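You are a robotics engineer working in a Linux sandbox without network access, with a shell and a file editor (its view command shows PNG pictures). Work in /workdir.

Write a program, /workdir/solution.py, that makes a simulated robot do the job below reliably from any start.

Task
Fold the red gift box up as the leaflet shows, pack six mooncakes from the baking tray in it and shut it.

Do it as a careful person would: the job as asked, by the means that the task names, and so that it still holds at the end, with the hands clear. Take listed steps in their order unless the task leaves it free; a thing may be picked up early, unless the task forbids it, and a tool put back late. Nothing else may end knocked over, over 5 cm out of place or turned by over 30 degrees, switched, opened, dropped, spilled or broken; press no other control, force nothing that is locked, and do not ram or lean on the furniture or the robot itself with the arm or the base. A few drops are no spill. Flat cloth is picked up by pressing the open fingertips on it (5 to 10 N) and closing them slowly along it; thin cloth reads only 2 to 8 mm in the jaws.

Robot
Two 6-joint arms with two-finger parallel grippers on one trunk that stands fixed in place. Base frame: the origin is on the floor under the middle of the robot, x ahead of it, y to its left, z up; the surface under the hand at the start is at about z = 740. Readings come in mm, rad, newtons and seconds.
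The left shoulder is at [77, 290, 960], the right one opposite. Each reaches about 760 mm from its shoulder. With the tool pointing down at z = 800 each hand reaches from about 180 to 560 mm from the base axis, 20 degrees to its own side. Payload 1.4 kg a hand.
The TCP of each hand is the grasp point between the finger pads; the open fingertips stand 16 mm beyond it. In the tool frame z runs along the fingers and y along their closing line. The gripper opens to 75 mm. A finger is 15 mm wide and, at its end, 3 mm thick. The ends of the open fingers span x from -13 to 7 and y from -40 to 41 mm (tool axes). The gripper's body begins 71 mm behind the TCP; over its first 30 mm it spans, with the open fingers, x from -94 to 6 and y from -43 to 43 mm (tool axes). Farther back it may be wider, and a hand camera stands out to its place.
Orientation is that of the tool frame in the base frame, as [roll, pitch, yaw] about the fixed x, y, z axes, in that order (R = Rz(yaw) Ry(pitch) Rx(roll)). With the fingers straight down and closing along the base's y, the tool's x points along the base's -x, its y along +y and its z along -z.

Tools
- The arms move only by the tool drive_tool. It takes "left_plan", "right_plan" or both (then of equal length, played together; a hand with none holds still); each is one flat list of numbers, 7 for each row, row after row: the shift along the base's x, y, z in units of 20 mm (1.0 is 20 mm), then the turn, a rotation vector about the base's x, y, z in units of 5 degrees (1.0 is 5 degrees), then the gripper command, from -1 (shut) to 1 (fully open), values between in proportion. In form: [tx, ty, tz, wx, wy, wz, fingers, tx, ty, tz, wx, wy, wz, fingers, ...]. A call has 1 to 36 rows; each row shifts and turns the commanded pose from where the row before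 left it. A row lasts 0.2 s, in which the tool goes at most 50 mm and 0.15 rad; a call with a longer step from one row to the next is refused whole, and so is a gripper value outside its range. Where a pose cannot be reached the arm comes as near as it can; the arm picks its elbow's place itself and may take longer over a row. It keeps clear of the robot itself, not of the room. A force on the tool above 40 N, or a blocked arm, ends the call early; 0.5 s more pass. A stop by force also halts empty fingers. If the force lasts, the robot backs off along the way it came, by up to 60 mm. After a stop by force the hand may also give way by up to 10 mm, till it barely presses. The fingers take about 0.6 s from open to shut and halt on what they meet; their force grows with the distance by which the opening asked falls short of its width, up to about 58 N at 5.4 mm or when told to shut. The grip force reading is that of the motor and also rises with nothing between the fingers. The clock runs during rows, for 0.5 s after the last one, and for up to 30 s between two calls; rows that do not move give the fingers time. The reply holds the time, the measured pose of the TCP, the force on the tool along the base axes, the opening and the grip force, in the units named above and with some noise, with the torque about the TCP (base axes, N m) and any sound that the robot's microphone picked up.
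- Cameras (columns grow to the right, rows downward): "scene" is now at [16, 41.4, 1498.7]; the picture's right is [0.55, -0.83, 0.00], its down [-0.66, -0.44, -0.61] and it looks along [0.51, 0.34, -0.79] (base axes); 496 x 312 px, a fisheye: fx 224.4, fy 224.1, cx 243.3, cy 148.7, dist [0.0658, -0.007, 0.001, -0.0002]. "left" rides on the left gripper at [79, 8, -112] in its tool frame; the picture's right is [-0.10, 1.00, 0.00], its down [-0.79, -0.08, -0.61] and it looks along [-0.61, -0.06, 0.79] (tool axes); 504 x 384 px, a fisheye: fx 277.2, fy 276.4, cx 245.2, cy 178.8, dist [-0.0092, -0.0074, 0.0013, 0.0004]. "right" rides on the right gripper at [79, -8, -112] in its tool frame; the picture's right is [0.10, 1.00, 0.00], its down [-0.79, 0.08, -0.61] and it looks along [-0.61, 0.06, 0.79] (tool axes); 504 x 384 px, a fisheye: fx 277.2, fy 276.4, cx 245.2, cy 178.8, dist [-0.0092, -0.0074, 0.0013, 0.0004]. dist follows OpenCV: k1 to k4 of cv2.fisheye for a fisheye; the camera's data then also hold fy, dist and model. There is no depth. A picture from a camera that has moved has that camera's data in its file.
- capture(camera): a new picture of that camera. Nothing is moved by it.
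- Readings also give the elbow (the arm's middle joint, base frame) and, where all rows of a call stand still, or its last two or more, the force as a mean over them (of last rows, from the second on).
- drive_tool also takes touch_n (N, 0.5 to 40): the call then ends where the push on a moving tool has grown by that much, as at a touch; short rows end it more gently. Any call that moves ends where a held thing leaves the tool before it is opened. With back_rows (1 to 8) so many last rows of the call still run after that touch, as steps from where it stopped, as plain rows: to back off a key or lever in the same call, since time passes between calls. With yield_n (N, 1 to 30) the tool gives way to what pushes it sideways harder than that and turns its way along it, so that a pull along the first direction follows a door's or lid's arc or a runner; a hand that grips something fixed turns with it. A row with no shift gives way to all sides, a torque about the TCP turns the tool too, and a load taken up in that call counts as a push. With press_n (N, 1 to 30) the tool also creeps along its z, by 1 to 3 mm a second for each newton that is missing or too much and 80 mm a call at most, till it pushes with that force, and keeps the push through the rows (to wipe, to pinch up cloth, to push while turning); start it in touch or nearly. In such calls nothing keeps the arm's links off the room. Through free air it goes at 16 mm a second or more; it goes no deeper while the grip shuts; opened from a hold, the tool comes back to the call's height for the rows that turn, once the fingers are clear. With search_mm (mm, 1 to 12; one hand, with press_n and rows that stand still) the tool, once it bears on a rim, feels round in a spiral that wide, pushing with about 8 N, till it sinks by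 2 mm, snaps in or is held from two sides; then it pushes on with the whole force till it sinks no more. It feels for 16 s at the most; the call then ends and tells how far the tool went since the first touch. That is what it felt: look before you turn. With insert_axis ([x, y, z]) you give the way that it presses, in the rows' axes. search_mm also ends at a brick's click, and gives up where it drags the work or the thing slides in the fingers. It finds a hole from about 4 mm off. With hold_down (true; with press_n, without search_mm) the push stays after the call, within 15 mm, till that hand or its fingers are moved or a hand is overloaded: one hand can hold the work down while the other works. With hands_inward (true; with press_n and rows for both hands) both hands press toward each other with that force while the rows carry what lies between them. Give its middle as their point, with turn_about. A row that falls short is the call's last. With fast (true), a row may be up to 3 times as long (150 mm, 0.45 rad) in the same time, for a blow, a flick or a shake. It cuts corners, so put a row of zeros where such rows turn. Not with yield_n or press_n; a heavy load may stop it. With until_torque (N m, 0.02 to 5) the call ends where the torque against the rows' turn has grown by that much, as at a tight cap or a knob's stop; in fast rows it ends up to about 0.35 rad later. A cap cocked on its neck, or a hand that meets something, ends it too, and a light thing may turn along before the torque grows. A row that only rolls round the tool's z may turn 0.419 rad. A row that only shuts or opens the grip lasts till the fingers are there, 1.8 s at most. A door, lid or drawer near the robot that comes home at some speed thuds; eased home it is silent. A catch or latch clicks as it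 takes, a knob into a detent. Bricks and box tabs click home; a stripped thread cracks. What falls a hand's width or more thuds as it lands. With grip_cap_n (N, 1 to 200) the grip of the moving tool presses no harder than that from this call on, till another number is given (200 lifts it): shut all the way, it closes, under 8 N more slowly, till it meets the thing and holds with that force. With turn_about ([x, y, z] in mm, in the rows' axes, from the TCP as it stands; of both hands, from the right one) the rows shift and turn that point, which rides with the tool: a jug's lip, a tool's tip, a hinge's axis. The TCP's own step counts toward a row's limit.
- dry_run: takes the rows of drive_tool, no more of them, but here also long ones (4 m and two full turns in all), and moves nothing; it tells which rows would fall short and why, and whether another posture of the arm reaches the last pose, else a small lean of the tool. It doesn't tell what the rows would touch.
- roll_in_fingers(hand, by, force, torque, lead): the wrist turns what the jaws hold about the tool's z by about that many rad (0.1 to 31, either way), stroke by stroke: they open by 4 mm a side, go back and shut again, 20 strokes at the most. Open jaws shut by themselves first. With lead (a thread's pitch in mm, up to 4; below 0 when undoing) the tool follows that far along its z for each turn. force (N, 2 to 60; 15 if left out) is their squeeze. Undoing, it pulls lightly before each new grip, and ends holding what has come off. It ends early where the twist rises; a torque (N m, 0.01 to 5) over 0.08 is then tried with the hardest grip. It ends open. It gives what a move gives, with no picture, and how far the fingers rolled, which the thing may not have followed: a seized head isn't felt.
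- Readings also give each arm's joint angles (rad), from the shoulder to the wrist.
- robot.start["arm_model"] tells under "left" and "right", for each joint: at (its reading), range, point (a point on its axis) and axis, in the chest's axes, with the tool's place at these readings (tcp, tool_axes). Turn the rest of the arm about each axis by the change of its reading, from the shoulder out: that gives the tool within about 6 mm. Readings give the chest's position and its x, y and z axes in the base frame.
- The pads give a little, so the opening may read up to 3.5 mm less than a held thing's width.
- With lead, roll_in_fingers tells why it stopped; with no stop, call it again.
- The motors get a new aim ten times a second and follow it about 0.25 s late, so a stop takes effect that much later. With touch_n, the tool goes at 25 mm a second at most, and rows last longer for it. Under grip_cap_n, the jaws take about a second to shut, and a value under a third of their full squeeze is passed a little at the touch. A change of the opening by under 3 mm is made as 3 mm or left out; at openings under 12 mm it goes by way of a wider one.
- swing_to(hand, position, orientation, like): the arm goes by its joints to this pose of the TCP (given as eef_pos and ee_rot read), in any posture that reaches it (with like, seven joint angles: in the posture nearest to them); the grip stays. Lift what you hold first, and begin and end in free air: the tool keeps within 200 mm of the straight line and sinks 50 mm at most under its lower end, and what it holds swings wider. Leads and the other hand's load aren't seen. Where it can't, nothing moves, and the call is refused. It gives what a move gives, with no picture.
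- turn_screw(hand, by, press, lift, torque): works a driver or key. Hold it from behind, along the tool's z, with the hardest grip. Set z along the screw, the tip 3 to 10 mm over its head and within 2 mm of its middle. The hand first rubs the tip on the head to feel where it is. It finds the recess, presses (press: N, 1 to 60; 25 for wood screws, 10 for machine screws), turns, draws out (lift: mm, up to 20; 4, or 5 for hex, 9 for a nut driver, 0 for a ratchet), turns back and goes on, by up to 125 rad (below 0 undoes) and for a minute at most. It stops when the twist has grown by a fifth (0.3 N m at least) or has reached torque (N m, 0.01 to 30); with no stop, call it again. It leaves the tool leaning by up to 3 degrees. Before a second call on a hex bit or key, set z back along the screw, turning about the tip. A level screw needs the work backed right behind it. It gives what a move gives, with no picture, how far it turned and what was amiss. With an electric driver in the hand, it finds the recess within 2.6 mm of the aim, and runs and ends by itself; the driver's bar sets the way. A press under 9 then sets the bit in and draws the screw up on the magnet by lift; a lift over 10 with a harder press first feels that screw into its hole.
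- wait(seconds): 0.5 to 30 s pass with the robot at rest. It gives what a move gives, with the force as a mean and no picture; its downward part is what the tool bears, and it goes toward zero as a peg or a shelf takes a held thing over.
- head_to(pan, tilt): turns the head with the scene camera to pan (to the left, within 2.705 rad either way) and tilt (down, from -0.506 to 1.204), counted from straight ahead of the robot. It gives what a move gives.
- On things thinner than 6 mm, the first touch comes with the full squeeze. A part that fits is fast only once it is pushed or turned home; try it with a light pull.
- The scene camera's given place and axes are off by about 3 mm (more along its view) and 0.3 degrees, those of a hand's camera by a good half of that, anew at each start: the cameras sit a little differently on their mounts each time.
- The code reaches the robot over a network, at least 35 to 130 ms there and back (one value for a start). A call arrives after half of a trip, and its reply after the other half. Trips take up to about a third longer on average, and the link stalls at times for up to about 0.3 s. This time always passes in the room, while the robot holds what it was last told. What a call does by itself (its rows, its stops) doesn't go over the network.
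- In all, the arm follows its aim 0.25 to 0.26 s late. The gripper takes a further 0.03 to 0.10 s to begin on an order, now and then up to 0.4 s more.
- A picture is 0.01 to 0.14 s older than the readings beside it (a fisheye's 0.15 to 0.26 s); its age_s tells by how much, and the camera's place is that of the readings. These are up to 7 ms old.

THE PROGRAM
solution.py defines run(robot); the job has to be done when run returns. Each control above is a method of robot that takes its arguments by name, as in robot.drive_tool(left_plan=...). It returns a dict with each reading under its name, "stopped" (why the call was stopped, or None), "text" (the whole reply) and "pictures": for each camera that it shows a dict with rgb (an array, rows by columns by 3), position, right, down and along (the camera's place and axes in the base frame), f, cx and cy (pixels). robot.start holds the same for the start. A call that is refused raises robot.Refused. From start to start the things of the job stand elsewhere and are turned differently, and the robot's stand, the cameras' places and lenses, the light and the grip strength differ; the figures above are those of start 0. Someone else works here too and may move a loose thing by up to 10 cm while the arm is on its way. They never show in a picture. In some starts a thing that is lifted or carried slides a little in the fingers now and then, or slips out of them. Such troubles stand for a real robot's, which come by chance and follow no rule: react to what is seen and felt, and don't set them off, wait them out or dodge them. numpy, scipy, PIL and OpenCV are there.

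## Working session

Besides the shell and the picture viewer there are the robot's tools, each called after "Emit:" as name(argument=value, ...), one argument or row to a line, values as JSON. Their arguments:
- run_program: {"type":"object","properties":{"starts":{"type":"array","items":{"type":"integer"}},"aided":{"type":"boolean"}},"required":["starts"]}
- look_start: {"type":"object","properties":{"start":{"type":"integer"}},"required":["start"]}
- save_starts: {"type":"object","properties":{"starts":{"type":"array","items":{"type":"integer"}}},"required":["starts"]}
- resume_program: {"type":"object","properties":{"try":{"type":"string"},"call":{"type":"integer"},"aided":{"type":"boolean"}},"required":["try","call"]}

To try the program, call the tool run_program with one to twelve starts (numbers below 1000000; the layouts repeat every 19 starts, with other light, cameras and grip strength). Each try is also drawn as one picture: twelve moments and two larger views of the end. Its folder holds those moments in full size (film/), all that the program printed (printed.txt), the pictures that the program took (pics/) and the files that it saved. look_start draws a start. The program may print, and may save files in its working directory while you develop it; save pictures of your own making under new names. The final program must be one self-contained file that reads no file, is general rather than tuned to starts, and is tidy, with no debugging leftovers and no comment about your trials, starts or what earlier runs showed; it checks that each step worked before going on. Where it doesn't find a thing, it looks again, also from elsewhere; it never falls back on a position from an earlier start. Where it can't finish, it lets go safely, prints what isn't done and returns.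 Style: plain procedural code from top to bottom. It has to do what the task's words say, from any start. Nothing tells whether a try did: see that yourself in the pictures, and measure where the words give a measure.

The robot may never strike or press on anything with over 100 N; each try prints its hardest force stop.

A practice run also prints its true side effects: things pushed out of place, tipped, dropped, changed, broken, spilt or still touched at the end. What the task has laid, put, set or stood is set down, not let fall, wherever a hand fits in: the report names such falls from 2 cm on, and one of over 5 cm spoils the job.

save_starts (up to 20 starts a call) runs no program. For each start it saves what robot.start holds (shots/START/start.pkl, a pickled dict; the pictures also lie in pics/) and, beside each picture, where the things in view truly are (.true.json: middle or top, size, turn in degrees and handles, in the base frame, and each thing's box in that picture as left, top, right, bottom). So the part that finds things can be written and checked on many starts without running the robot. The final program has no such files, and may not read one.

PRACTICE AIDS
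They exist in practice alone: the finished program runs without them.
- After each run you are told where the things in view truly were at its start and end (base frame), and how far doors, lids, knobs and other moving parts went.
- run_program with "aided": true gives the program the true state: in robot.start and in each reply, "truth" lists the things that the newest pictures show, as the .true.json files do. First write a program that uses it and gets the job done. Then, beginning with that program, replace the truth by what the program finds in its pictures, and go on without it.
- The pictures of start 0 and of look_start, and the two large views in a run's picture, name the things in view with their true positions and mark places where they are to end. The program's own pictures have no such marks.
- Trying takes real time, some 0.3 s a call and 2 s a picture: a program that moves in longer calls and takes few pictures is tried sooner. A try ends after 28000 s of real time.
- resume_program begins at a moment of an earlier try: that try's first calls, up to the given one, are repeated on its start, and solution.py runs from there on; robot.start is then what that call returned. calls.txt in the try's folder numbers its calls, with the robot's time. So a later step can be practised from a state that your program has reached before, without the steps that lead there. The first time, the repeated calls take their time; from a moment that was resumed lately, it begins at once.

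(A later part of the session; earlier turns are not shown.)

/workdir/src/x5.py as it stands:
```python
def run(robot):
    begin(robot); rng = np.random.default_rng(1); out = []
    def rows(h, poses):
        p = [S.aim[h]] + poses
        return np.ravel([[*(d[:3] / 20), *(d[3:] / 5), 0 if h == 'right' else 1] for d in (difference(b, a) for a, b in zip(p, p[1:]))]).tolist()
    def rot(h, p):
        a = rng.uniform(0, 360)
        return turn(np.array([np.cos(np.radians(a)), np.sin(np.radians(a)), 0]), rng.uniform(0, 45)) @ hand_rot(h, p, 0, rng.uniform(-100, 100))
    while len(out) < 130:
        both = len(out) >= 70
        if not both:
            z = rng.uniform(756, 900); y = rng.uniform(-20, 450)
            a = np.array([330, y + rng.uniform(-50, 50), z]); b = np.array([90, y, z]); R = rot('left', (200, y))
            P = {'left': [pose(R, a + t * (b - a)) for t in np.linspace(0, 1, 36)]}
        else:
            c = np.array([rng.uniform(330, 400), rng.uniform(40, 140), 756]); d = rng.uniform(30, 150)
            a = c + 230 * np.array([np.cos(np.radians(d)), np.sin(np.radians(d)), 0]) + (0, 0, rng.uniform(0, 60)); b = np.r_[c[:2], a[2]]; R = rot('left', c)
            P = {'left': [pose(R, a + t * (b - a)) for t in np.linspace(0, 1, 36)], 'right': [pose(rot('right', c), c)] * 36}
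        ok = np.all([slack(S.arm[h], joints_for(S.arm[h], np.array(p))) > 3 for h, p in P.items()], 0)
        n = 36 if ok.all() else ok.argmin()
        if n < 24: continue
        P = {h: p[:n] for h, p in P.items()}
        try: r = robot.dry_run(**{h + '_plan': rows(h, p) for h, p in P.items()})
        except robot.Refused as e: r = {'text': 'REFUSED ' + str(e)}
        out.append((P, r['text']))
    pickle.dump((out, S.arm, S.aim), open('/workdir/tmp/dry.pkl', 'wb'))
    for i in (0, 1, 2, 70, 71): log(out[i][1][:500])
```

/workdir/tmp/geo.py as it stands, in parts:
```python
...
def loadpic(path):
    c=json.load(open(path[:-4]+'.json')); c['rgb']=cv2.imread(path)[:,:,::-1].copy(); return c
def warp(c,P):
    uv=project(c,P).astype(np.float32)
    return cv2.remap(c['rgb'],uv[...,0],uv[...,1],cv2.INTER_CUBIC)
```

```bash
cd /workdir; cat src/p2_belief.py src/p3_move.py
```

```text
# ---------------------------------------------------------------- what the program knows

# One Gaussian belief holds the box's pose, its creases, the seat of the head's camera and what
# each arm's readings hide.  Every picture refines it.
BOX, BENDS, HEAD = slice(0, 6), slice(6, 20), slice(20, 26)
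ARMS = {"left": slice(26, 68), "right": slice(68, 110)}
S = SimpleNamespace()
FLEX = 0.09


def begin(robot):
    S.robot, S.now = robot, robot.start
    S.arm = {h: arm_from(h, robot.start["arm_model"][h], np.array(robot.start["chest position"])) for h in HANDS}
    S.aim = {h: read_pose(h) for h in HANDS}
    S.gap = {h: S.now[h + "_finger_gap"] for h in HANDS}
    S.sense = {h: np.zeros(6) for h in HANDS}
    S.goal = {h: None for h in HANDS}
    S.mean = np.r_[350, 150, TABLE, np.zeros(23), ARM_USUAL, ARM_USUAL]
    S.cov = np.diag(np.r_[100, 100, 0.05, 0.01, 0.01, 45, [0.3] * 14, 2.5, 2.5, 4, 0.3, 0.3, 0.3, ARM_SPREAD, ARM_SPREAD] ** 2)


def read_pose(hand):
    return pose(Rotation.from_euler("xyz", S.now[hand + "_ee_rot"]).as_matrix(), S.now[hand + "_eef_pos"])


def read_joints(hand):
    return joints_for(S.arm[hand], read_pose(hand))


def tool_pose(hand):
    """The true pose of the tool.  Under load the links flex by a share of what the joints give."""
    arm, q = S.arm[hand], read_joints(hand)
    strain = joints_for(arm, S.aim[hand]) - q
    strain -= np.clip(strain, -1, 1)
    flexed = nudged(read_pose(hand), difference(chain(arm, q - FLEX * strain)[0], chain(arm, q)[0]))
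    return true_tool(arm, q, flexed, S.sense[hand], S.mean[ARMS[hand]])


def box_pose(values=None):
    x, y, z, roll, pitch, yaw = S.mean[BOX] if values is None else values
    return pose(turn(Z, yaw) @ from_rotvec([roll, pitch, 0]), (x, y, z))


def bends():
    return dict(zip(CREASES, S.mean[BENDS]))


def forget(index, value, spread):
    """Replace one entry of the belief by a fresh guess."""
    S.cov[index, :] = S.cov[:, index] = 0
    S.mean[index], S.cov[index, index] = value, spread ** 2


def expect(crease, angle, spread):
    forget(BENDS.start + CREASES.index(crease), angle, spread)


def box_may_have_moved(by):
    for index, spread in ((0, by), (1, by), (5, by / 2.5)):
        S.cov[index, index] += spread ** 2


def take_reply(reply):
    """Note new readings.  The pose-dependent remainder of an arm's error fades as the arm moves."""
    before = {h: read_joints(h) for h in HANDS}
    S.now = reply
    for h in HANDS:
        moved = read_joints(h) - before[h]
        S.sense[h] = np.clip(S.sense[h] + moved / 0.3, -1, 1)
        keep = np.exp(-np.linalg.norm(moved) / 40)
        rest = np.arange(110)[ARMS[h]][REST]
        S.mean[rest] *= keep
        S.cov[rest, :] *= keep
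        S.cov[:, rest] *= keep
        S.cov[rest, rest] += (1 - keep ** 2) * ARM_SPREAD[REST] ** 2



def learn(error, spread):
    """Update the belief by one measurement: error() tells how far the belief is off it."""
    mean, now = S.mean, error()
    slope = np.zeros(len(mean))
    for i, step in enumerate(0.05 * np.eye(len(mean))):
        S.mean = mean + step
        slope[i] = (error() - now) / 0.05
    gain = S.cov @ slope / (slope @ S.cov @ slope + spread ** 2)
    S.mean, S.cov = mean - gain * now, S.cov - np.outer(gain, slope @ S.cov)


def fingertips(hand):
    """The true corners of both fingers' ends."""
    half = S.now[hand + "_finger_gap"] / 2
    return carry(tool_pose(hand), [(x, s * y, TIP) for x in (-6, 6) for s in (1, -1) for y in (half, half + 2)])


def rests_on(hand, level):
    """Learn from a hand whose lowest fingertip bears on something this high above the table."""
    learn(lambda: fingertips(hand)[:, 2].min() - TABLE - level, 0.8)

# ---------------------------------------------------------------- moving

LAG = np.array([0.22, 0.72, 0.55, 0.6, 0.58, 0.45])      # degrees that friction holds each joint back
GIVE = np.array([0.72, 0.72, 0.72, 5.7, 5.7, 5.7])      # degrees that each joint yields per N m


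def step_to(tool, gap=None, push=(0, 0, 0), speed=110):
    """A waypoint: true tool pose, opening, force to press with there (N), and speed on the way (mm/s)."""
    return SimpleNamespace(tool=tool, gap=gap, push=np.array(push, float), speed=speed)


def joints_to_reach(hand, tool):
    """The joint readings at which the tool truly has this pose."""
    arm, hidden = S.arm[hand], S.mean[ARMS[hand]]
    q = joints_for(arm, tool)
    for _ in range(2):
        read = chain(arm, q)[0]
        q = joints_for(arm, nudged(tool, difference(read, true_tool(arm, q, read, S.sense[hand], hidden))))
    return q


def aim_for(hand, q, sense, push):
    """The pose to command so that the soft arm comes to rest at q, pressing with this force."""
    arm = S.arm[hand]
    tool, points, axes = chain(arm, q)
    torque = np.cross(axes, carry(tool, TIP * Z) - points) @ push / 1000
    return within_range(arm, q + LAG * sense + (1 + FLEX) * GIVE * torque)


def within_range(arm, q):
    return chain(arm, np.clip(q, np.maximum(arm.range[:, 0] + 1.2, (-180, -180, 17, -180, -180, -180)), arm.range[:, 1] - 1.2))[0]


def rows_through(hand, waypoints, counts):
    """Commanded poses and openings, one for each row, along the waypoints."""
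    last = S.goal[hand] or step_to(tool_pose(hand))
    q, sense, gap, rows = read_joints(hand), S.sense[hand].copy(), S.gap[hand], []
    for point, count in zip(waypoints, counts):
        step, gap_end = difference(point.tool, last.tool), gap if point.gap is None else point.gap
        for t in np.arange(1, count + 1) / count:
            before, q = q, joints_to_reach(hand, nudged(last.tool, t * step))
            if slack(S.arm[hand], q) < -6:
                raise Failed(f"the {hand} hand cannot reach {np.round(point.tool[:3, 3])} {q}")
            sense = np.clip(sense + (q - before) / 0.15, -1, 1)
            rows.append((aim_for(hand, q, sense, last.push + t * (point.push - last.push)), gap + t * (gap_end - gap)))
        last, gap = point, gap_end
    return rows


def send(rows, **options):
    """Play rows of commanded poses and openings, given for one hand or both."""
    steps = {}
    for hand, sequence in rows.items():
        poses = [S.aim[hand]] + [aim for aim, _ in sequence]
        steps[hand] = [difference(b, a) for a, b in zip(poses, poses[1:])]
    plans = {hand: [] for hand in rows}
    for i in range(len(next(iter(rows.values())))):
        pieces = int(max(max(np.linalg.norm(s[i][:3]) / 48, np.linalg.norm(s[i][3:]) / 8.3) for s in steps.values())) + 1
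        for hand in rows:
            opening = np.clip(rows[hand][i][1] / 37.5 - 1, -1, 1)
            plans[hand] += [[*(steps[hand][i][:3] / 20 / pieces), *(steps[hand][i][3:] / 5 / pieces), opening]] * pieces
    for first in range(0, len(next(iter(plans.values()))), 36):
        reply = S.robot.drive_tool(**{h + "_plan": np.ravel(p[first:first + 36]).tolist() for h, p in plans.items()}, **options)
        take_reply(reply)
        if reply["stopped"] or "out of reach" in reply["text"]:
            for hand in HANDS if reply["stopped"] else rows:
                S.aim[hand], S.goal[hand] = read_pose(hand), None
            trace("drive", reply, rows)
            return False
        if first + 36 < len(next(iter(plans.values()))): S.calls += 1
    for hand, sequence in rows.items():
        S.aim[hand], S.gap[hand] = sequence[-1]
    trace("drive", reply, rows)
    return True


def move(paths, **options):
    """Take one hand or both through their waypoints, in step with each other."""
    counts = []
    for i in range(len(next(iter(paths.values())))):
        need = 1
        for hand, path in paths.items():
            last = path[i - 1] if i else S.goal[hand] or step_to(tool_pose(hand))
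            step = difference(path[i].tool, last.tool)
            gap = next((p.gap for p in path[:i][::-1] if p.gap is not None), S.gap[hand])
            squeeze = 0 if path[i].gap is None else abs(path[i].gap - gap)
            far = max(np.linalg.norm(step[:3]), 3.2 * np.linalg.norm(step[3:]), squeeze, 2 * np.linalg.norm(path[i].push - last.push))
            need = max(need, int(np.ceil(far / (0.2 * path[i].speed))))
        counts.append(need)
    rows = {hand: rows_through(hand, path, counts) for hand, path in paths.items()}
    for hand, path in paths.items():
        S.goal[hand] = path[-1]
    return send(rows, **options)


def go(hand, *waypoints, **options):
    return move({hand: list(waypoints)}, **options)


def settle(hand, tolerance=1.0, tries=4):
    """In free air: creep joint by joint until the tool is where it was sent."""
    arm, goal = S.arm[hand], S.goal[hand]
    for _ in range(tries):
        if np.linalg.norm(carry(tool_pose(hand), TIP * Z) - carry(goal.tool, TIP * Z)) < tolerance:
            return
        q = read_joints(hand)
        aimed = joints_for(arm, S.aim[hand])
        error = joints_to_reach(hand, goal.tool) - q
        lead = aimed - q
        against = np.maximum(0.7 * LAG - lead * np.sign(error), 0)
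        ahead = aimed + np.where(np.abs(error) > 0.06, error + against * np.sign(error), 0)
        send({hand: [(within_range(arm, ahead), S.gap[hand])] * 2})



def anchor(hand):
    """In free air: make the arm's aim known again after a call was cut short."""
    take_reply(S.robot.swing_to(hand=hand, position=list(S.now[hand + "_eef_pos"]), orientation=list(S.now[hand + "_ee_rot"]),
                                like=list(S.now[hand + "_joint angles"])))
    S.aim[hand], S.goal[hand] = read_pose(hand), None
```

```bash
cd /workdir; cat src/p4_vision.py src/dev.py
```

```text
# ---------------------------------------------------------------- seeing

def project(view, points):
    """Pixels of base-frame points in a fisheye picture."""
    q = (np.asarray(points, float) - view.pose[:3, 3]) @ view.pose[:3, :3]
    r = np.hypot(q[..., 0], q[..., 1]) + 1e-9
    a = np.arctan2(r, q[..., 2])
    d = a * np.polyval([*view.dist[::-1], 1], np.minimum(a, 1.6) ** 2) / r
    return view.centre + view.focal * q[..., :2] * d[..., None]


def rays(view, pixels):
    p = (np.asarray(pixels, float) - view.centre) / view.focal
    d = np.linalg.norm(p, axis=-1) + 1e-9
    a = d
    for _ in range(8):
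        a = d / np.polyval([*view.dist[::-1], 1], a ** 2)
    return np.concatenate([p * (np.sin(a) / d)[..., None], np.cos(a)[..., None]], -1) @ view.pose[:3, :3].T


def on_level(view, pixels, z):
    r = rays(view, pixels)
    return view.pose[:3, 3] + r * ((z - view.pose[2, 3]) / np.minimum(r[..., 2], -1e-3))[..., None]


def camera_pose(view, mean):
    """Where the camera truly stood, under these values of the belief."""
    if view.name == "scene":
        return view.given @ nudged(np.eye(4), mean[HEAD])
    hidden = mean[ARMS[view.name]]
    tool = true_tool(S.arm[view.name], view.q, view.read, view.sense, hidden)
    return tool @ inverse(view.read) @ view.given @ nudged(np.eye(4), hidden[SEAT])


def fill_hull(mask, view, corners):
    """Mark in a mask what a convex body covers."""
    t = np.linspace(0, 1, 5)[:, None, None, None]
    points = (corners[:, None] * t + corners[None] * (1 - t)).reshape(-1, 3)
    points = points[unit(points - view.pose[:3, 3]) @ view.pose[:3, 2] > 0.1]
    if len(points) > 3:
        cv2.fillConvexPoly(mask, cv2.convexHull(project(view, points).round().astype(np.int32)), 1)


def robot_mask(view):
    """The pixels that the robot itself may cover, and the lens's black corners."""
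    mask = np.zeros(view.rgb.shape[:2], np.uint8)
    cube = np.array([(x, y, z) for x in (-1, 1) for y in (-1, 1) for z in (-1, 1)])
    for hand in HANDS:
        tool, parts = tool_pose(hand), gripper_parts(S.now[hand + "_finger_gap"])
        for part in parts[:-1] if hand == view.name else parts:
            fill_hull(mask, view, carry(tool, part))
        if hand != view.name:
            points = chain(S.arm[hand], read_joints(hand))[1]
                fill_hull(mask, view, np.vstack([a + 36 * cube, b + 36 * cube]))
    if view.name == "scene":
        for y in range(-350, 400, 100):
            fill_hull(mask, view, cube * (75, 50, 25) + (60, y, 830))
    black = (cv2.blur(view.rgb.max(2), (3, 3)) < 10).astype(np.uint8)
    return cv2.dilate(mask | black, np.ones((5, 5) if view.name == "scene" else (9, 9), np.uint8)) > 0


def take_picture(name):
    """A picture with its camera's pose, a map of how red each pixel is, and the robot's mask."""
    reply = S.robot.capture(camera=name)
    shot = reply["pictures"][name]
    axes = Rotation.from_matrix(np.transpose([shot["right"], shot["down"], shot["along"]])).as_matrix()
    view = SimpleNamespace(name=name, rgb=np.asarray(shot["rgb"]), given=pose(axes, shot["position"]), dist=shot["dist"],
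                           focal=np.array([shot["f"], shot["fy"]]), centre=np.array([shot["cx"], shot["cy"]]))
    if name != "scene":
        view.q, view.read, view.sense = read_joints(name), read_pose(name), S.sense[name].copy()
    view.pose = camera_pose(view, S.mean)
    view.smooth = gaussian_filter(view.rgb.astype(np.float32), (0.6, 0.6, 0))
    view.hidden = robot_mask(view)
    r, g, b = np.moveaxis(view.smooth, 2, 0)
    view.red = (r - g > 0.38 * r) & (r - g > 12) & (g - b < 0.5 * (r - g))
    trace("picture", reply, view)
    return view


def edge_samples():
    """Points along the cut edges of the blank and its slots: panel, place and outward direction."""
    samples = []
    for index, panel in enumerate(PANELS.values()):
        outline = panel.outline
        for a, b in zip(outline, np.roll(outline, -1, 0)):
            length, along = np.linalg.norm(b - a), unit(b - a)
            for s in np.linspace(3, length - 3, int(length / 5)) if length > 8 else ():
                samples.append((index, *(a + s * along), -along[1], along[0]))
    samples = np.array(samples)
    return samples[:, 0].astype(int), samples[:, 1:3], samples[:, 3:5]


EDGE_PANEL, EDGE_PLACE, EDGE_OUT = edge_samples()


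def placed_panels(box, angles):
    """The pose of each panel in the base frame, as one array."""
    return box_pose(box) @ np.array(list(panel_poses(dict(zip(CREASES, angles))).values()))


def box_silhouette(view, panels):
    """The box as it would look: for each pixel (at twice the resolution) whether card covers it."""
    mask = np.zeros(np.multiply(view.rgb.shape[:2], 2), np.uint8)
    t = np.linspace(0, 1, 8, endpoint=False)[None, :, None]
    for place, panel in zip(panels, PANELS.values()):
        rim = (panel.outline[:, None] * (1 - t) + np.roll(panel.outline, -1, 0)[:, None] * t).reshape(-1, 2)
        for z in (0, CARD / 2, CARD):
            pixels = project(view, carry(place, np.c_[rim, np.full(len(rim), z)]))
            cv2.fillPoly(mask, [np.round(32 * pixels + 8).astype(np.int32)], 1, shift=4)
    return mask


def at_pixels(image, pixels, order=0, outside=0):
    return map_coordinates(image, [pixels[..., 1], pixels[..., 0]], order=order, cval=outside)


def outline_points(view, panels):
    """The edge samples that lie on the box's outline in this view: panel, place in it, pixel, outward normal."""
    places = panels[EDGE_PANEL]

    def pixel(flat, z):
        local = np.c_[flat, np.broadcast_to(z, len(flat))]
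        return project(view, np.einsum("nij,nj->ni", places[:, :3, :3], local) + places[:, :3, 3])
    middle = pixel(EDGE_PLACE, CARD / 2)
    along = pixel(EDGE_PLACE + EDGE_OUT[:, ::-1] * (1, -1), CARD / 2) - middle
    normal = unit(along[:, ::-1] * (1, -1))
    normal *= np.sign(((pixel(EDGE_PLACE + EDGE_OUT, CARD / 2) - middle) * normal).sum(1))[:, None]
    z = np.where(((pixel(EDGE_PLACE, CARD) - middle) * normal).sum(1) > 0, CARD, 0)
    pixels = pixel(EDGE_PLACE, z)
    card = box_silhouette(view, panels)
    good = np.linalg.norm(along, axis=1) > 0.08
    for s, covered in ((-1.5, 1), (1.5, 0), (3.5, 0)):
        good &= (at_pixels(card, 2 * (pixels + s * normal) + 0.5, outside=2) == covered)
        good &= at_pixels(view.hidden.view(np.uint8), pixels + s * normal, outside=1) == 0
    return EDGE_PANEL[good], np.c_[EDGE_PLACE, z][good], pixels[good], normal[good]


def find_edges(view, pixels, normals, reach):
    """Along each normal, the nearest place within reach where red card ends: offset, and whether found."""
    s = np.arange(-np.ceil(reach.max()) - 3, np.ceil(reach.max()) + 3.1, 0.5)
    line = pixels[:, None] + s[None, :, None] * normals[:, None]
    r, g, b = (at_pixels(view.smooth[..., i], line, 1, np.nan) for i in range(3))
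    red, hidden = r - g, at_pixels(view.hidden.view(np.uint8), line, outside=1) > 0
    share = red / (r + 8)
    ends = (share[:, :-10] > 0.36) & (g - b < 0.5 * red)[:, :-10] & (red[:, 10:] < 0.45 * red[:, :-10]) & (share[:, 10:] < 0.27)
    ends &= ~hidden[:, 10:] & ~hidden[:, :-10] & (np.abs(s[5:-5]) <= reach[:, None])
    score = np.where(ends, np.nan_to_num(red[:, 4:-6] - red[:, 6:-4]) / (1 + (s[5:-5] / reach[:, None]) ** 2), 0)
    best = score.argmax(1)
    window = red[np.arange(len(best))[:, None], best[:, None] + np.arange(11)]
    inside = (window - window[:, -1:]) / (window[:, :1] - window[:, -1:] + 1e-6)
    offset = s[best] - 0.25 + 0.5 * np.clip(inside, -0.2, 1.2).sum(1)
    return np.nan_to_num(offset), (score.max(1) > 0) & np.isfinite(offset)


def fit_box(view):
    """Fit camera pose, box pose and creases to the box's outline in a picture, starting from the belief."""
    view.pose = start = camera_pose(view, S.mean)
    link = np.zeros((26, 110))
    link[6:, :20] = np.eye(20)
    for i in np.arange(110)[HEAD if view.name == "scene" else ARMS[view.name]]:
        link[:6, i] = difference(camera_pose(view, S.mean + 0.1 * np.eye(110)[i]), start) / 0.1
    prior = link @ S.cov @ link.T + 1e-6 * np.eye(26)
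    firm, spread, y = np.linalg.inv(prior), prior, np.zeros(26)

    def place(y):
        view.pose = nudged(start, y[:6])
        return placed_panels(S.mean[BOX] + y[6:12], S.mean[BENDS] + y[12:])
    for shrink in (1, 0.7, 0.5, 0.35, 0.2, 0.1, 0, 0):
        panel, local, pixels, normals = outline_points(view, place(y))
        if len(panel) < 12:
            view.pose = start
            return None
        jac = np.empty((len(panel), 26))
        for i in range(26):
            places = place(y + 0.05 * np.eye(26)[i])[panel]
            moved = project(view, np.einsum("nij,nj->ni", places[:, :3, :3], local) + places[:, :3, 3])
            jac[:, i] = ((moved - pixels) * normals).sum(1) / 0.05
        doubt = np.sqrt(np.einsum("ni,ij,nj->n", jac, spread + shrink ** 2 * prior, jac))
        reach = np.clip(2.5 * doubt, 2.5, 40)
        offset, found = find_edges(view, pixels, normals, reach)
        step = np.zeros(26)
        for scale in (1, 0.5, 0.25, 0.15):
            weight = found / (1 + ((offset - jac @ step) / np.maximum(scale * reach, 0.5)) ** 2) ** 2
            information = (jac.T * weight) @ jac
            spread = np.linalg.inv(firm + information)
            step = spread @ (jac.T @ (weight * offset) - firm @ y)
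        y = y + step
    place(y)
    agree = found & (np.abs(offset - jac @ step) < 1.2)
    return SimpleNamespace(y=y, gain=S.cov @ link.T @ firm, shrink=prior - spread, agree=agree, panel=panel,
                           pixels=pixels, surprise=y @ firm @ y)


def accept(fit):
    S.mean = S.mean + fit.gain @ fit.y
    S.cov = S.cov - fit.gain @ fit.shrink @ fit.gain.T
    S.cov = (S.cov + S.cov.T) / 2


def finger_rims(gap):
    """Points on the outline of both fingers as their own camera sees it (tool frame), and the way along it."""
    rims = []
    for s in (1, -1):
        corners = np.array([(6, 22, -50), (6, 7, -13), (6, 1.7, TIP), (6, 0, TIP), (-6, 0, TIP), (-28, 0, -13)])
        corners = (corners + (0, gap / 2, 0)) * (1, s, 1)
        for i, count in ((0, 6), (1, 12), (4, 12)):
            a, b = corners[i], corners[i + 1]
            rims += [(a + t * (b - a), s * unit(b - a)) for t in np.linspace(0.15, 0.85, count)]
    return np.array(rims)[:, 0], np.array(rims)[:, 1]


def fit_fingers(view):
    """Learn how the camera sits on its hand from the fingers' outline against the red card."""
    index = np.arange(110)[ARMS[view.name]][SEAT]
    points, along = finger_rims(S.now[view.name + "_finger_gap"])
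    prior, y, mount = S.cov[np.ix_(index, index)], np.zeros(6), inverse(view.read) @ view.given

    def pixels(y, points):
        lens = SimpleNamespace(**{**vars(view), "pose": mount @ nudged(np.eye(4), S.mean[index] + y)})
        return project(lens, points)
    bare = SimpleNamespace(smooth=view.smooth, hidden=np.zeros_like(view.hidden))
    for reach in (9, 5, 2.5):
        here = pixels(y, points)
        inward = unit((pixels(y, points + along) - here)[:, ::-1] * (1, -1))
        offset, found = find_edges(bare, here, inward, np.full(len(here), reach))
        jac = np.transpose([((pixels(y + 0.05 * e, points) - here) * inward).sum(1) / 0.05 for e in np.eye(6)])
        weight = found / (1 + (2 * offset / reach) ** 2) ** 2
        spread = np.linalg.inv(np.linalg.inv(prior) + (jac.T * weight) @ jac)
        y = y + spread @ (jac.T @ (weight * offset) - np.linalg.solve(prior, y))
    trace("fingers", offset, found)
    if found.sum() > 15:
        accept(SimpleNamespace(y=y, gain=S.cov[:, index] @ np.linalg.inv(prior), shrink=prior - spread))


def search_box(view):
    """Find the box anywhere on the table, with its creases as believed, by the red area it covers."""
    small = view.red[::2, ::2].astype(np.float32) - 0.5
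    small[view.hidden[::2, ::2]] = 0
    points = []
    for place, panel in zip(panel_poses(bends()).values(), PANELS.values()):
        low, high = panel.outline.min(0), panel.outline.max(0)
        grid = np.mgrid[low[0] + 4:high[0]:16, low[1] + 4:high[1]:16].reshape(2, -1).T
        grid = grid[[cv2.pointPolygonTest(panel.outline.astype(np.float32), tuple(p), False) > 0 for p in grid]]
        points.append(carry(place, np.c_[grid, np.zeros(len(grid))]))
    points = np.vstack(points)
    best = (-np.inf, None)
    places = np.mgrid[150:640:12, -150:480:12].reshape(2, -1).T
    for yaw in range(-60, 110, 5):
        cloud = points @ turn(Z, yaw).T + TABLE * Z
        score = at_pixels(small, project(view, cloud[None] + np.c_[places, 0 * places[:, 0]][:, None]) / 2).sum(1)
        best = max(best, (score.max(), (*places[score.argmax()], yaw)))
    for index, value, spread in zip((0, 1, 5), best[1], (10, 10, 4)):
        forget(index, value, spread)
    return best[0] / len(points)


def look(name):
    """Take a picture and learn from it.  Returns the share of the box's outline that was where the fit has it."""
    view = take_picture(name)
    if name != "scene" and S.now[name + "_finger_gap"] > 70:
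        fit_fingers(view)
    fit = fit_box(view)
    trace("fit", fit, view)
    if fit is None:
        return 0.0
    if fit.agree.mean() > 0.5:
        accept(fit)
    return fit.agree.mean()


# ---------------------------------------------------------------- development only
import pickle, os
np.set_printoptions(precision=1, suppress=True, linewidth=220)
LOG = open('log.txt', 'w')
TRUE_NAMES = {'front wall': 'front', 'wall top': 'top', 'inner wall': 'inner', 'back wall': 'back', 'lid': 'lid', 'left lid wing': 'left wing', 'right lid wing': 'right wing'}
def log(*a):
    print(*a, file=LOG, flush=True)
def truth(reply=None):
    out = {}
    for t in (reply or S.last).get('truth', []):
        n = t['name']
        if n == 'red gift box': out['box'] = (*t['centre'], t['yaw'] + 90, t['tilt'])
        elif n.startswith('red gift box ') and 'now' in t:
            n = n[13:]; n = TRUE_NAMES.get(n, n)
            out[n if n in CREASES else 'flap'] = t['now']
    return out
def short(n): return ''.join(w[0] for w in n.split()) if ' ' in n else n
def tstr():
    t = truth()
    return ' '.join(f"{short(k)}={np.round(v).astype(int)}" for k, v in t.items() if k == 'box' or abs(v) >= 0.5)
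S.calls = 0; S.shots = 0
def trace(kind, a, b):
    if kind == 'drive':
        S.calls += 1; S.last = a; B = inverse(box_pose())
        for h in b:
            tip = carry(B @ tool_pose(h), TIP * Z); g = S.goal[h]
            e = tip - carry(B @ g.tool, TIP * Z) if g else 0
            log(f"#{S.calls} t={a['time']:.0f} {h[0]} tip", tip, 'e', e, 'F', B[:3, :3] @ a[h + '_contact_force'], 'gap', a[h + '_finger_gap'], a[h + '_grip_force'], a['stopped'] or '', '|', tstr(), [l for l in a['text'].split('\n') if 'sound' in l or 'heard' in l or 'short' in l or 'click' in l] or '')
    elif kind == 'picture':
        S.calls += 1; S.last = a
    elif kind == 'fit':
        fit, view = a, b; S.shots += 1
        im = cv2.resize(view.rgb[:, :, ::-1], None, fx=2, fy=2, interpolation=cv2.INTER_CUBIC)
        cs, _ = cv2.findContours(view.hidden.astype(np.uint8), cv2.RETR_LIST, cv2.CHAIN_APPROX_NONE)
        cv2.drawContours(im, [c * 2 for c in cs], -1, (200, 100, 0), 1)
        if fit is not None:
            for p, ok in zip(fit.pixels, fit.agree): cv2.circle(im, tuple(np.round(2 * p + .5).astype(int)), 1, (0, 255, 0) if ok else (0, 255, 255), -1)
            log(f"#{S.calls} look {view.name} n={len(fit.agree)} ok={fit.agree.mean():.2f} chi={fit.surprise:.0f} box", (S.mean[BOX] + fit.y[6:12])[[0, 1, 5]], 'cam', fit.y[:6], ' '.join(f'{short(k)}={v:.0f}' for k, v in zip(CREASES, S.mean[BENDS] + fit.y[12:]) if abs(v) > 1), '|', tstr())
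        cv2.putText(im, f'#{S.calls}', (5, 25), 0, .8, (0, 255, 255), 2)
        cv2.imwrite(f'v{S.calls:03d}_{view.name}.jpg', im)
def save_state(name):
    pickle.dump({k: v for k, v in vars(S).items() if k != 'robot'}, open(f'state_{name}.pkl', 'wb')); log('STATE', name, 'after call', S.calls)
def load_state(robot, path):
    vars(S).update(pickle.load(open(path, 'rb'))); S.robot = robot
```

```bash
cd /workdir; cat src/xc.py; cat src/x6.py
```

```text
def hand_rot(hand, place, lean, spin=0, roll=0):
    d = np.asarray(place)[:2] - S.arm[hand].points[0][:2]
    return turn(Z, np.degrees(np.arctan2(d[1], d[0]))) @ turn(Y, -lean) @ turn(X, roll) @ turn(Z, spin) @ DOWN
def calibrate(robot):
    begin(robot)
    move({'left': [step_to(pose(hand_rot('left', (280, 400), 0), (280, 400, 1020)), 75)], 'right': [step_to(pose(hand_rot('right', (300, -300), 0), (300, -300, 1020)), 75)]})
    take_reply(robot.head_to(pan=0.35, tilt=1.1)); S.calls += 1
    view = take_picture('scene'); log('search', search_box(view), S.mean[BOX])
    fit = fit_box(view); trace('fit', fit, view); accept(fit)
    for hand, views in [('left', [(0, 0, 130, 5, 0, 0), (-30, 20, 80, 15, 45, 10), (0, 0, 60, 15, -35, -15)]), ('right', [(-30, -60, 130, 20, 0, 0), (-30, -50, 80, 35, -50, 10), (-30, -50, 60, 30, 30, -15)])]:
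        for u, v, z, lean, spin, roll in views:
            p = carry(box_pose(), (u, v, z))
            go(hand, step_to(pose(hand_rot(hand, p, lean, spin, roll), p), 75), step_to(pose(hand_rot(hand, p, lean, spin, roll), p), 75))
            look(hand)
        if hand == 'left': go('left', step_to(pose(hand_rot('left', (280, 400), 0), (280, 400, 950)), 75))
    go('right', step_to(pose(hand_rot('right', (300, -200), 0), (300, -200, 900)), 75))
    look('scene')
    log(list(truth()))
    save_state('cal')
def W(tip, R, gap=None, push=(0, 0, 0), speed=60, finger=0, x=0):
    """waypoint in the box frame; the point is the tip of finger +1/-1 (or the middle)"""
    B = box_pose(); tip = np.array(tip, float)
    return step_to(B @ pose(R, tip - R @ (x, finger * (gap or 0) / 2, TIP)), gap, B[:3, :3] @ np.array(push, float), speed)
def RR(yaw=0, pitch=0, roll=0):
    """tool leaning: yaw about z, then fingers pointing forward by pitch, and to the left by roll"""
    return turn(Z, yaw) @ turn(X, roll) @ turn(Y, -pitch) @ DOWN
def true_box():
    t = truth()
    if 'box' in t:
        log('true box', t['box'], 'est', S.mean[BOX][[0, 1, 5]])
        if np.hypot(*(S.mean[:2] - t['box'][:2])) > 3 or abs(S.mean[5] - t['box'][3]) > 1.2: S.mean[[0, 1, 5]] = t['box'][0], t['box'][1], t['box'][3]
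def sync():
    t = truth()
    S.mean[[0, 1, 5]] = t['box'][0], t['box'][1], t['box'][3]
def peek(cam='scene'):
    S.last = S.robot.capture(camera=cam); S.calls += 1; log('peek', tstr())
def pause(s=1):
    take_reply(S.robot.wait(seconds=s)); S.calls += 1; S.last = S.now; log('wait', tstr())
def frame(u, v, yaw): return pose(turn(Z, yaw), (u, v, 0))
def LR(roll=0, pitch=0, flip=0): return turn(X, roll) @ turn(Y, pitch) @ turn(Z, flip) @ DOWN
def LW(F, p, R, gap, finger, push=(0, 0, 0), speed=70, cmd=None):
    """p: pad tip of the finger on the local +y (finger=1) or -y side"""
    B = box_pose() @ F; s = finger * np.sign(R[1, 1])
    return step_to(B @ pose(R, np.array(p, float) - R @ (0, s * gap / 2, TIP)), gap if cmd is None else cmd, B[:3, :3] @ np.array(push, float), speed)
def D(a): return np.array([0, -np.cos(np.radians(a)), np.sin(np.radians(a))])
def N(a): return D(a + 90)
def hold(h, u, v, R, f=22, side=(0, 0)):
    go(h, W((u, v, 110), R, 0, speed=160), W((u, v, 12), R, 0, speed=100), W((u, v, 3), R, 0, speed=30), W((u, v, 3), R, 0, (0, 0, -f)), W((u, v, 3), R, 0, (*side, -f)))
def release(h):
    t = tool_pose(h)
    go(h, step_to(S.goal[h].tool if S.goal[h] else t), step_to(shifted(t, 110 * Z)))
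def park(h):
    p = (280, 400, 950) if h == 'left' else (300, -250, 950)
    go(h, step_to(pose(hand_rot(h, p, 0), p), speed=200))
def local_tip(h, F, R):
    return carry(inverse(box_pose() @ F) @ tool_pose(h), (0, -np.sign(R[1, 1]) * S.now[h + '_finger_gap'] / 2, TIP))
def lift(h, F, L, R, top=55, f=13, press=6, t=5.5):
    g = 34; z = 6 * abs(R[2, 0]) * Z; o = z + 1.5 * Z; P = lambda p, push=(0, 0, 0), speed=70: LW(F, p, R, g, -1, push, speed)
    go(h, P((0, -L - 6, 60), speed=160), P(z + (0, -L - 6, 9), speed=100), P(z + (0, -L - 6, -1), speed=25), P(z + (0, -L - 6, 0), (0, 0, -press), 40))
    rests_on(h, 0); t0 = local_tip(h, F, R)
    go(h, P(z + (0, -L, 0), (0, 3, -press), 25), P(z + (0, -L, 0), (0, f, -press), 40))
    t1 = local_tip(h, F, R); log('land', t0, 'load', t1)
    go(h, *[P(o + L * D(a) - 1.5 * N(a), -f * D(a) + min(a / 16, 1) * t * N(a), 50) for a in (0, 8, 16, 30, 42, top)])
    go(h, P(o + L * D(top), -2 * D(top)), P(o + (L + 12) * D(top - 5)))
def push_up(h, F, L, R, top, wait, r=34):
    g = 45; z = 6 * abs(R[2, 0]) * Z; o = 1.5 * Z; P = lambda p, push=(0, 0, 0), speed=70: LW(F, p, R, g, -1, push, speed)
    go(h, P((0, -L - 9, 30)), P(z + (0, -L - 8, 7)), P(z + (0, -L - 7, 0), (0, 0, -1.5), 25), P(z + (0, -L + 2, 0), (0, 3, -1.5), 30), P(z + (0, -L + 3, 1), (0, 6, 0), 30),
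       P((0, -L + 9, 17), (0, 7, 2), 40), P((0, -L + 25, 25), (0, 6, 2)))
    go(h, *[P(o + r * D(a) - 3 * N(a), (4.5 + a / 70) * N(a), 90) for a in np.linspace(75, top, 5)])
    pause(wait)
    go(h, *[P(o + r * D(a) - 3 * N(a), speed=90) for a in (top - 20, 90)], P((0, -25, 40)), P((0, -25, 110), speed=160))
def side(h, F, flip, pitch, name, top=137, wait=10):
    for _ in range(3):
        lift(h, F, 49.7, LR(9, pitch, flip))
        if truth()[name] > 6: break
    push_up(h, F, 49.7, LR(20, pitch, flip), top, wait)
def finger_points(gap):
    t = np.linspace(0, 1, 7)[:, None, None]
    parts = gripper_parts(gap)[:4]
    return np.vstack([(p[:4] * (1 - t) + p[4:8] * t).reshape(-1, 3) for p in parts])
def touching(R, gap, panel, angles, spot, force=0, speed=70, finger=0, off=0, top=False):
    """waypoint (box-frame R) whose fingers just touch the outer face of a panel, the tip over the spot"""
    P = panel_poses(angles)[panel]; n = P[:3, 2] * (-1 if top else 1)
    tool = pose(R, carry(P, (*spot, CARD * top)) - R @ (0, finger * gap / 2, TIP))
    local = carry(inverse(P) @ tool, finger_points(gap))
    if finger: local = local[finger_points(gap)[:, 1] * finger > 0]
    inside = [cv2.pointPolygonTest(PANELS[panel].outline.astype(np.float32), (float(p[0]), float(p[1])), True) > -2 for p in local]
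    depth = (CARD - local[inside, 2] if top else local[inside, 2]).max()
    B = box_pose()
    return step_to(B @ shifted(tool, -n * (depth + off)), gap, B[:3, :3] @ n * force, speed)
def up(w, dz, speed=160): return step_to(shifted(w.tool, dz * Z), w.gap, speed=speed)
def ear(h, s, e, R, top, wait=0):
    side = 'left' if s > 0 else 'right'; name = f"{side} {'front' if e < 0 else 'back'} ear"
    T = lambda a, f=0, **k: touching(R, 0, name, {side + ' side': 80, name: a}, (e * (73.3 + 46), s * 123), f, **k)
    go(h, up(T(0, off=12), 70), T(0, off=12, speed=100), *[T(a, 2 * (a > 0), speed=90) for a in np.linspace(0, top, 8)])
    if wait: pause(wait)
    go(h, T(top - 25), T(top * .55 - 10, off=6), up(T(top * .55 - 10, off=6), 70))
def mark(name): save_state(name)
def run(robot):
    load_state(robot, '/workdir/runs/031_start3/state_sides.pkl')
    go('left', W((0, 120, 150), RR(-20, 0, -10), 0))
    hold('right', 0, -60, RR(10, 10, 10), 15)
    ear('left', 1, -1, RR(0, 0, -28), 140); ear('left', 1, 1, RR(0, 0, -28), 160)
    release('right'); go('right', W((0, -120, 150), RR(10, 10, 10), 0))
    hold('left', 0, 60, RR(-20, 0, -15), 15)
    ear('right', -1, -1, RR(0, 5, 28), 140); ear('right', -1, 1, RR(0, 20, 28), 150, 10)
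    release('left'); park('right'); park('left')
    for k, v in truth().items():
        if k != 'box': expect(k, v, 3)
    look('scene')
    go('left', W((-10, 0, 130), RR(-30, 5, 0), 75)); look('left')
    mark('ears')
```

View /workdir/start0/pics/000_scene.png

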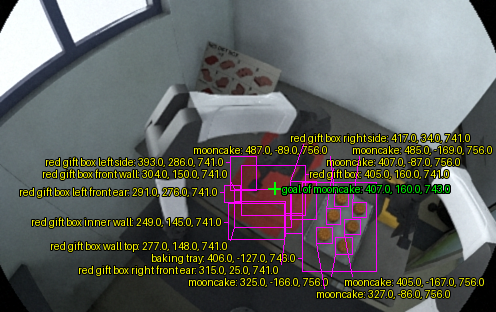

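```bash
cd /workdir; cat tmp/geo.py; ls tmp; ls runs/033_start3 runs/033_start3/film; ls shots/0 shots/0/pics; cat shots/0/pics/000_scene.true.json | head -c 2500
```

```text
import numpy as np, cv2, json, pickle
from scipy.spatial.transform import Rotation as Rot
def axes(c): return np.array([c['right'],c['down'],c['along']],float)
def project(c,P):
    q=(np.asarray(P,float)-np.array(c['position']))@axes(c).T
    r=np.hypot(q[...,0],q[...,1])+1e-9
    th=np.arctan2(r,q[...,2]); k=c['dist']
    d=th*(1+k[0]*th**2+k[1]*th**4+k[2]*th**6+k[3]*th**8)
    return np.stack([c['cx']+c['f']*d*q[...,0]/r,c['cy']+c['fy']*d*q[...,1]/r],-1)
def rays(c,uv):
    uv=np.asarray(uv,float)
    x=(uv[...,0]-c['cx'])/c['f'];y=(uv[...,1]-c['cy'])/c['fy']
    d=np.hypot(x,y)+1e-9;th=d.copy();k=c['dist']
    for _ in range(12): th=d/(1+k[0]*th**2+k[1]*th**4+k[2]*th**6+k[3]*th**8)
    return np.stack([np.sin(th)*x/d,np.sin(th)*y/d,np.cos(th)],-1)@axes(c)
def onplane(c,uv,z):
    r=rays(c,uv);p=np.array(c['position'])
    return p+r*((z-p[2])/r[...,2])[...,None]
def tri(obs):
    A=np.zeros((3,3));b=np.zeros(3)
    for c,uv in obs:
        r=rays(c,uv);M=np.eye(3)-np.outer(r,r);A+=M;b+=M@np.array(c['position'])
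    return np.linalg.solve(A,b)
def load(s): return pickle.load(open(f'/workdir/shots/{s}/start.pkl','rb'))
def loadpic(path):
    c=json.load(open(path[:-4]+'.json')); c['rgb']=cv2.imread(path)[:,:,::-1].copy(); return c
def warp(c,P):
    uv=project(c,P).astype(np.float32)
    return cv2.remap(c['rgb'],uv[...,0],uv[...,1],cv2.INTER_CUBIC)
a.png
ba.py
ba2.py
cal.py
cal2.py
cal_006_start0.pkl
cal_006_start3.pkl
cs.pkl
dry.pkl
dry1.py
dry2.py
geo.py
kin.py
log.txt
m_left.png
m_right.png
m_scene.png
mini.py
mont.py
ortho.png
s0_left.png
s0_right.png
s0_scene.png
t1.py
runs/033_start3:
calls.txt
film
film.png
log.txt
pics
printed.txt
solution.py
state_ears.pkl
v063_scene.jpg
v065_left.jpg

runs/033_start3/film:
00_113s.png
01_121s.png
02_121s.png
03_131s.png
04_141s.png
05_151s.png
06_151s.png
07_161s.png
08_171s.png
09_171s.png
10_171s.png
11_176s.png
shots/0:
pics
start.pkl

shots/0/pics:
000_left.json
000_left.png
000_left.true.json
000_right.json
000_right.png
000_right.true.json
000_scene.json
000_scene.png
000_scene.true.json
{"time_s": 0.0, "things": [{"name": "red gift box", "centre": [405.0, 160.0, 741.0], "size": [203.0, 153.0, 3.0], "yaw": -85.0, "tilt": 0, "foot_top_z": [740.0, 743.0], "box": [241, 165, 305, 215]}, {"name": "mooncake", "centre": [405.0, -167.0, 756.0], "size": [49.0, 49.0, 25.0], "yaw": 140.0, "tilt": 0, "foot_top_z": [744.0, 769.0], "box": [344, 219, 360, 234]}, {"name": "red gift box inside", "top": [407.0, 160.0, 743.0], "size": [176.0, 116.0], "yaw": -85.0}, {"name": "mooncake", "centre": [325.0, -166.0, 756.0], "size": [49.0, 49.0, 25.0], "yaw": 106.0, "tilt": 0, "foot_top_z": [744.0, 769.0], "box": [335, 237, 352, 254]}, {"name": "mooncake", "centre": [327.0, -86.0, 756.0], "size": [49.0, 49.0, 25.0], "yaw": 89.0, "tilt": 0, "foot_top_z":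 [744.0, 769.0], "box": [316, 227, 332, 243]}, {"name": "mooncake", "centre": [407.0, -87.0, 756.0], "size": [49.0, 49.0, 25.0], "yaw": 123.0, "tilt": 0, "foot_top_z": [744.0, 769.0], "box": [326, 208, 340, 224]}, {"name": "mooncake", "centre": [485.0, -169.0, 756.0], "size": [49.0, 49.0, 25.0], "yaw": 174.0, "tilt": 0, "foot_top_z": [744.0, 769.0], "box": [352, 202, 366, 217]}, {"name": "mooncake", "centre": [487.0, -89.0, 756.0], "size": [49.0, 49.0, 25.0], "yaw": 157.0, "tilt": 0, "foot_top_z": [744.0, 769.0], "box": [334, 192, 348, 206]}, {"name": "red gift box front wall", "centre": [304.0, 150.0, 741.0], "moves": "turns", "axis": [-0.09, 1.0, 0.0], "pivot": [329.0, 153.0, 741.0], "now": -0.0, "shut_open": [90.0, 0.0], "box": [234, 189, 291, 227]}, {"name": "red gift box wall top", "centre": [277.0, 148.0, 741.0], "moves": "turns", "axis": [-0.09, 1.0, 0.0], "pivot": [280.0, 148.0, 741.0], "now": -0.0, "shut_open": [90.0, 0.0], "box": [234, 201, 285, 227]}, {"name": "red gift box inner wall", "centre": [249.0, 145.0, 741.0], "handles": [[233.0, 144.0, 741.0]], "moves": "turns", "axis": [-0.09, 1.0, 0.0], "pivot": [273.0, 148.0, 741.0], "now": -0.0, "shut_open": [90.0, 0.0], "box": [228, 203, 284, 239]}, {"name": "baking tray", "centre": [406.0, -127.0, 746.0], "size": [190.0, 270.0, 12.0], "yaw": -91.0, "tilt": 0, "foot_top_z": [740.0, 752.0], "box": [302, 182, 376, 271]}, {"name": "red gift box right front ear", "centre": [315.0, 25.0, 741.0], "handles": [[292.0, 27.0, 741.0]], "moves": "turns", "axis": [-0.09, 1.0, 0.0], "pivot": [344.0, 27.0, 741.0], "now": -0.0, "shut_open": [90.0, 0.0], "box": [285, 213, 302, 233]}, {"name": "red gift box right side", "centre": [417.0, 34.0, 741.0], "moves": "turns", "axis
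```

```bash
cd /workdir; cat > tmp/ortho2.py <<'E'
import sys; sys.path.insert(0,'/workdir/tmp')
from geo import *
tiles=[]
for s in range(19):
    c=loadpic(f'/workdir/shots/{s}/pics/000_scene.png')
    xs=np.arange(1000,50,-2.5); ys=np.arange(700,-450,-2.5)
    X,Y=np.meshgrid(xs,ys,indexing='ij')
    im=warp(c,np.stack([X,Y,X*0+740],-1))
    im=np.clip(255*(im/255.)**0.7,0,255).astype(np.uint8).copy()
    for x in range(200,1000,200): cv2.line(im,(0,int((1000-x)/2.5)),(8,int((1000-x)/2.5)),(255,255,0),1)
    cv2.putText(im,str(s),(10,25),0,.8,(255,255,0),2)
    tiles.append(im)
tiles.append(tiles[0]*0)
for k,sub in enumerate([tiles[:12],tiles[12:]]):
    m=np.vstack([np.hstack(sub[i:i+4]) for i in range(0,len(sub),4)])
    cv2.imwrite(f'/workdir/tmp/o{k}.png',m[:,:,::-1])
E
python3 tmp/ortho2.py
```

```text
(no output)
```

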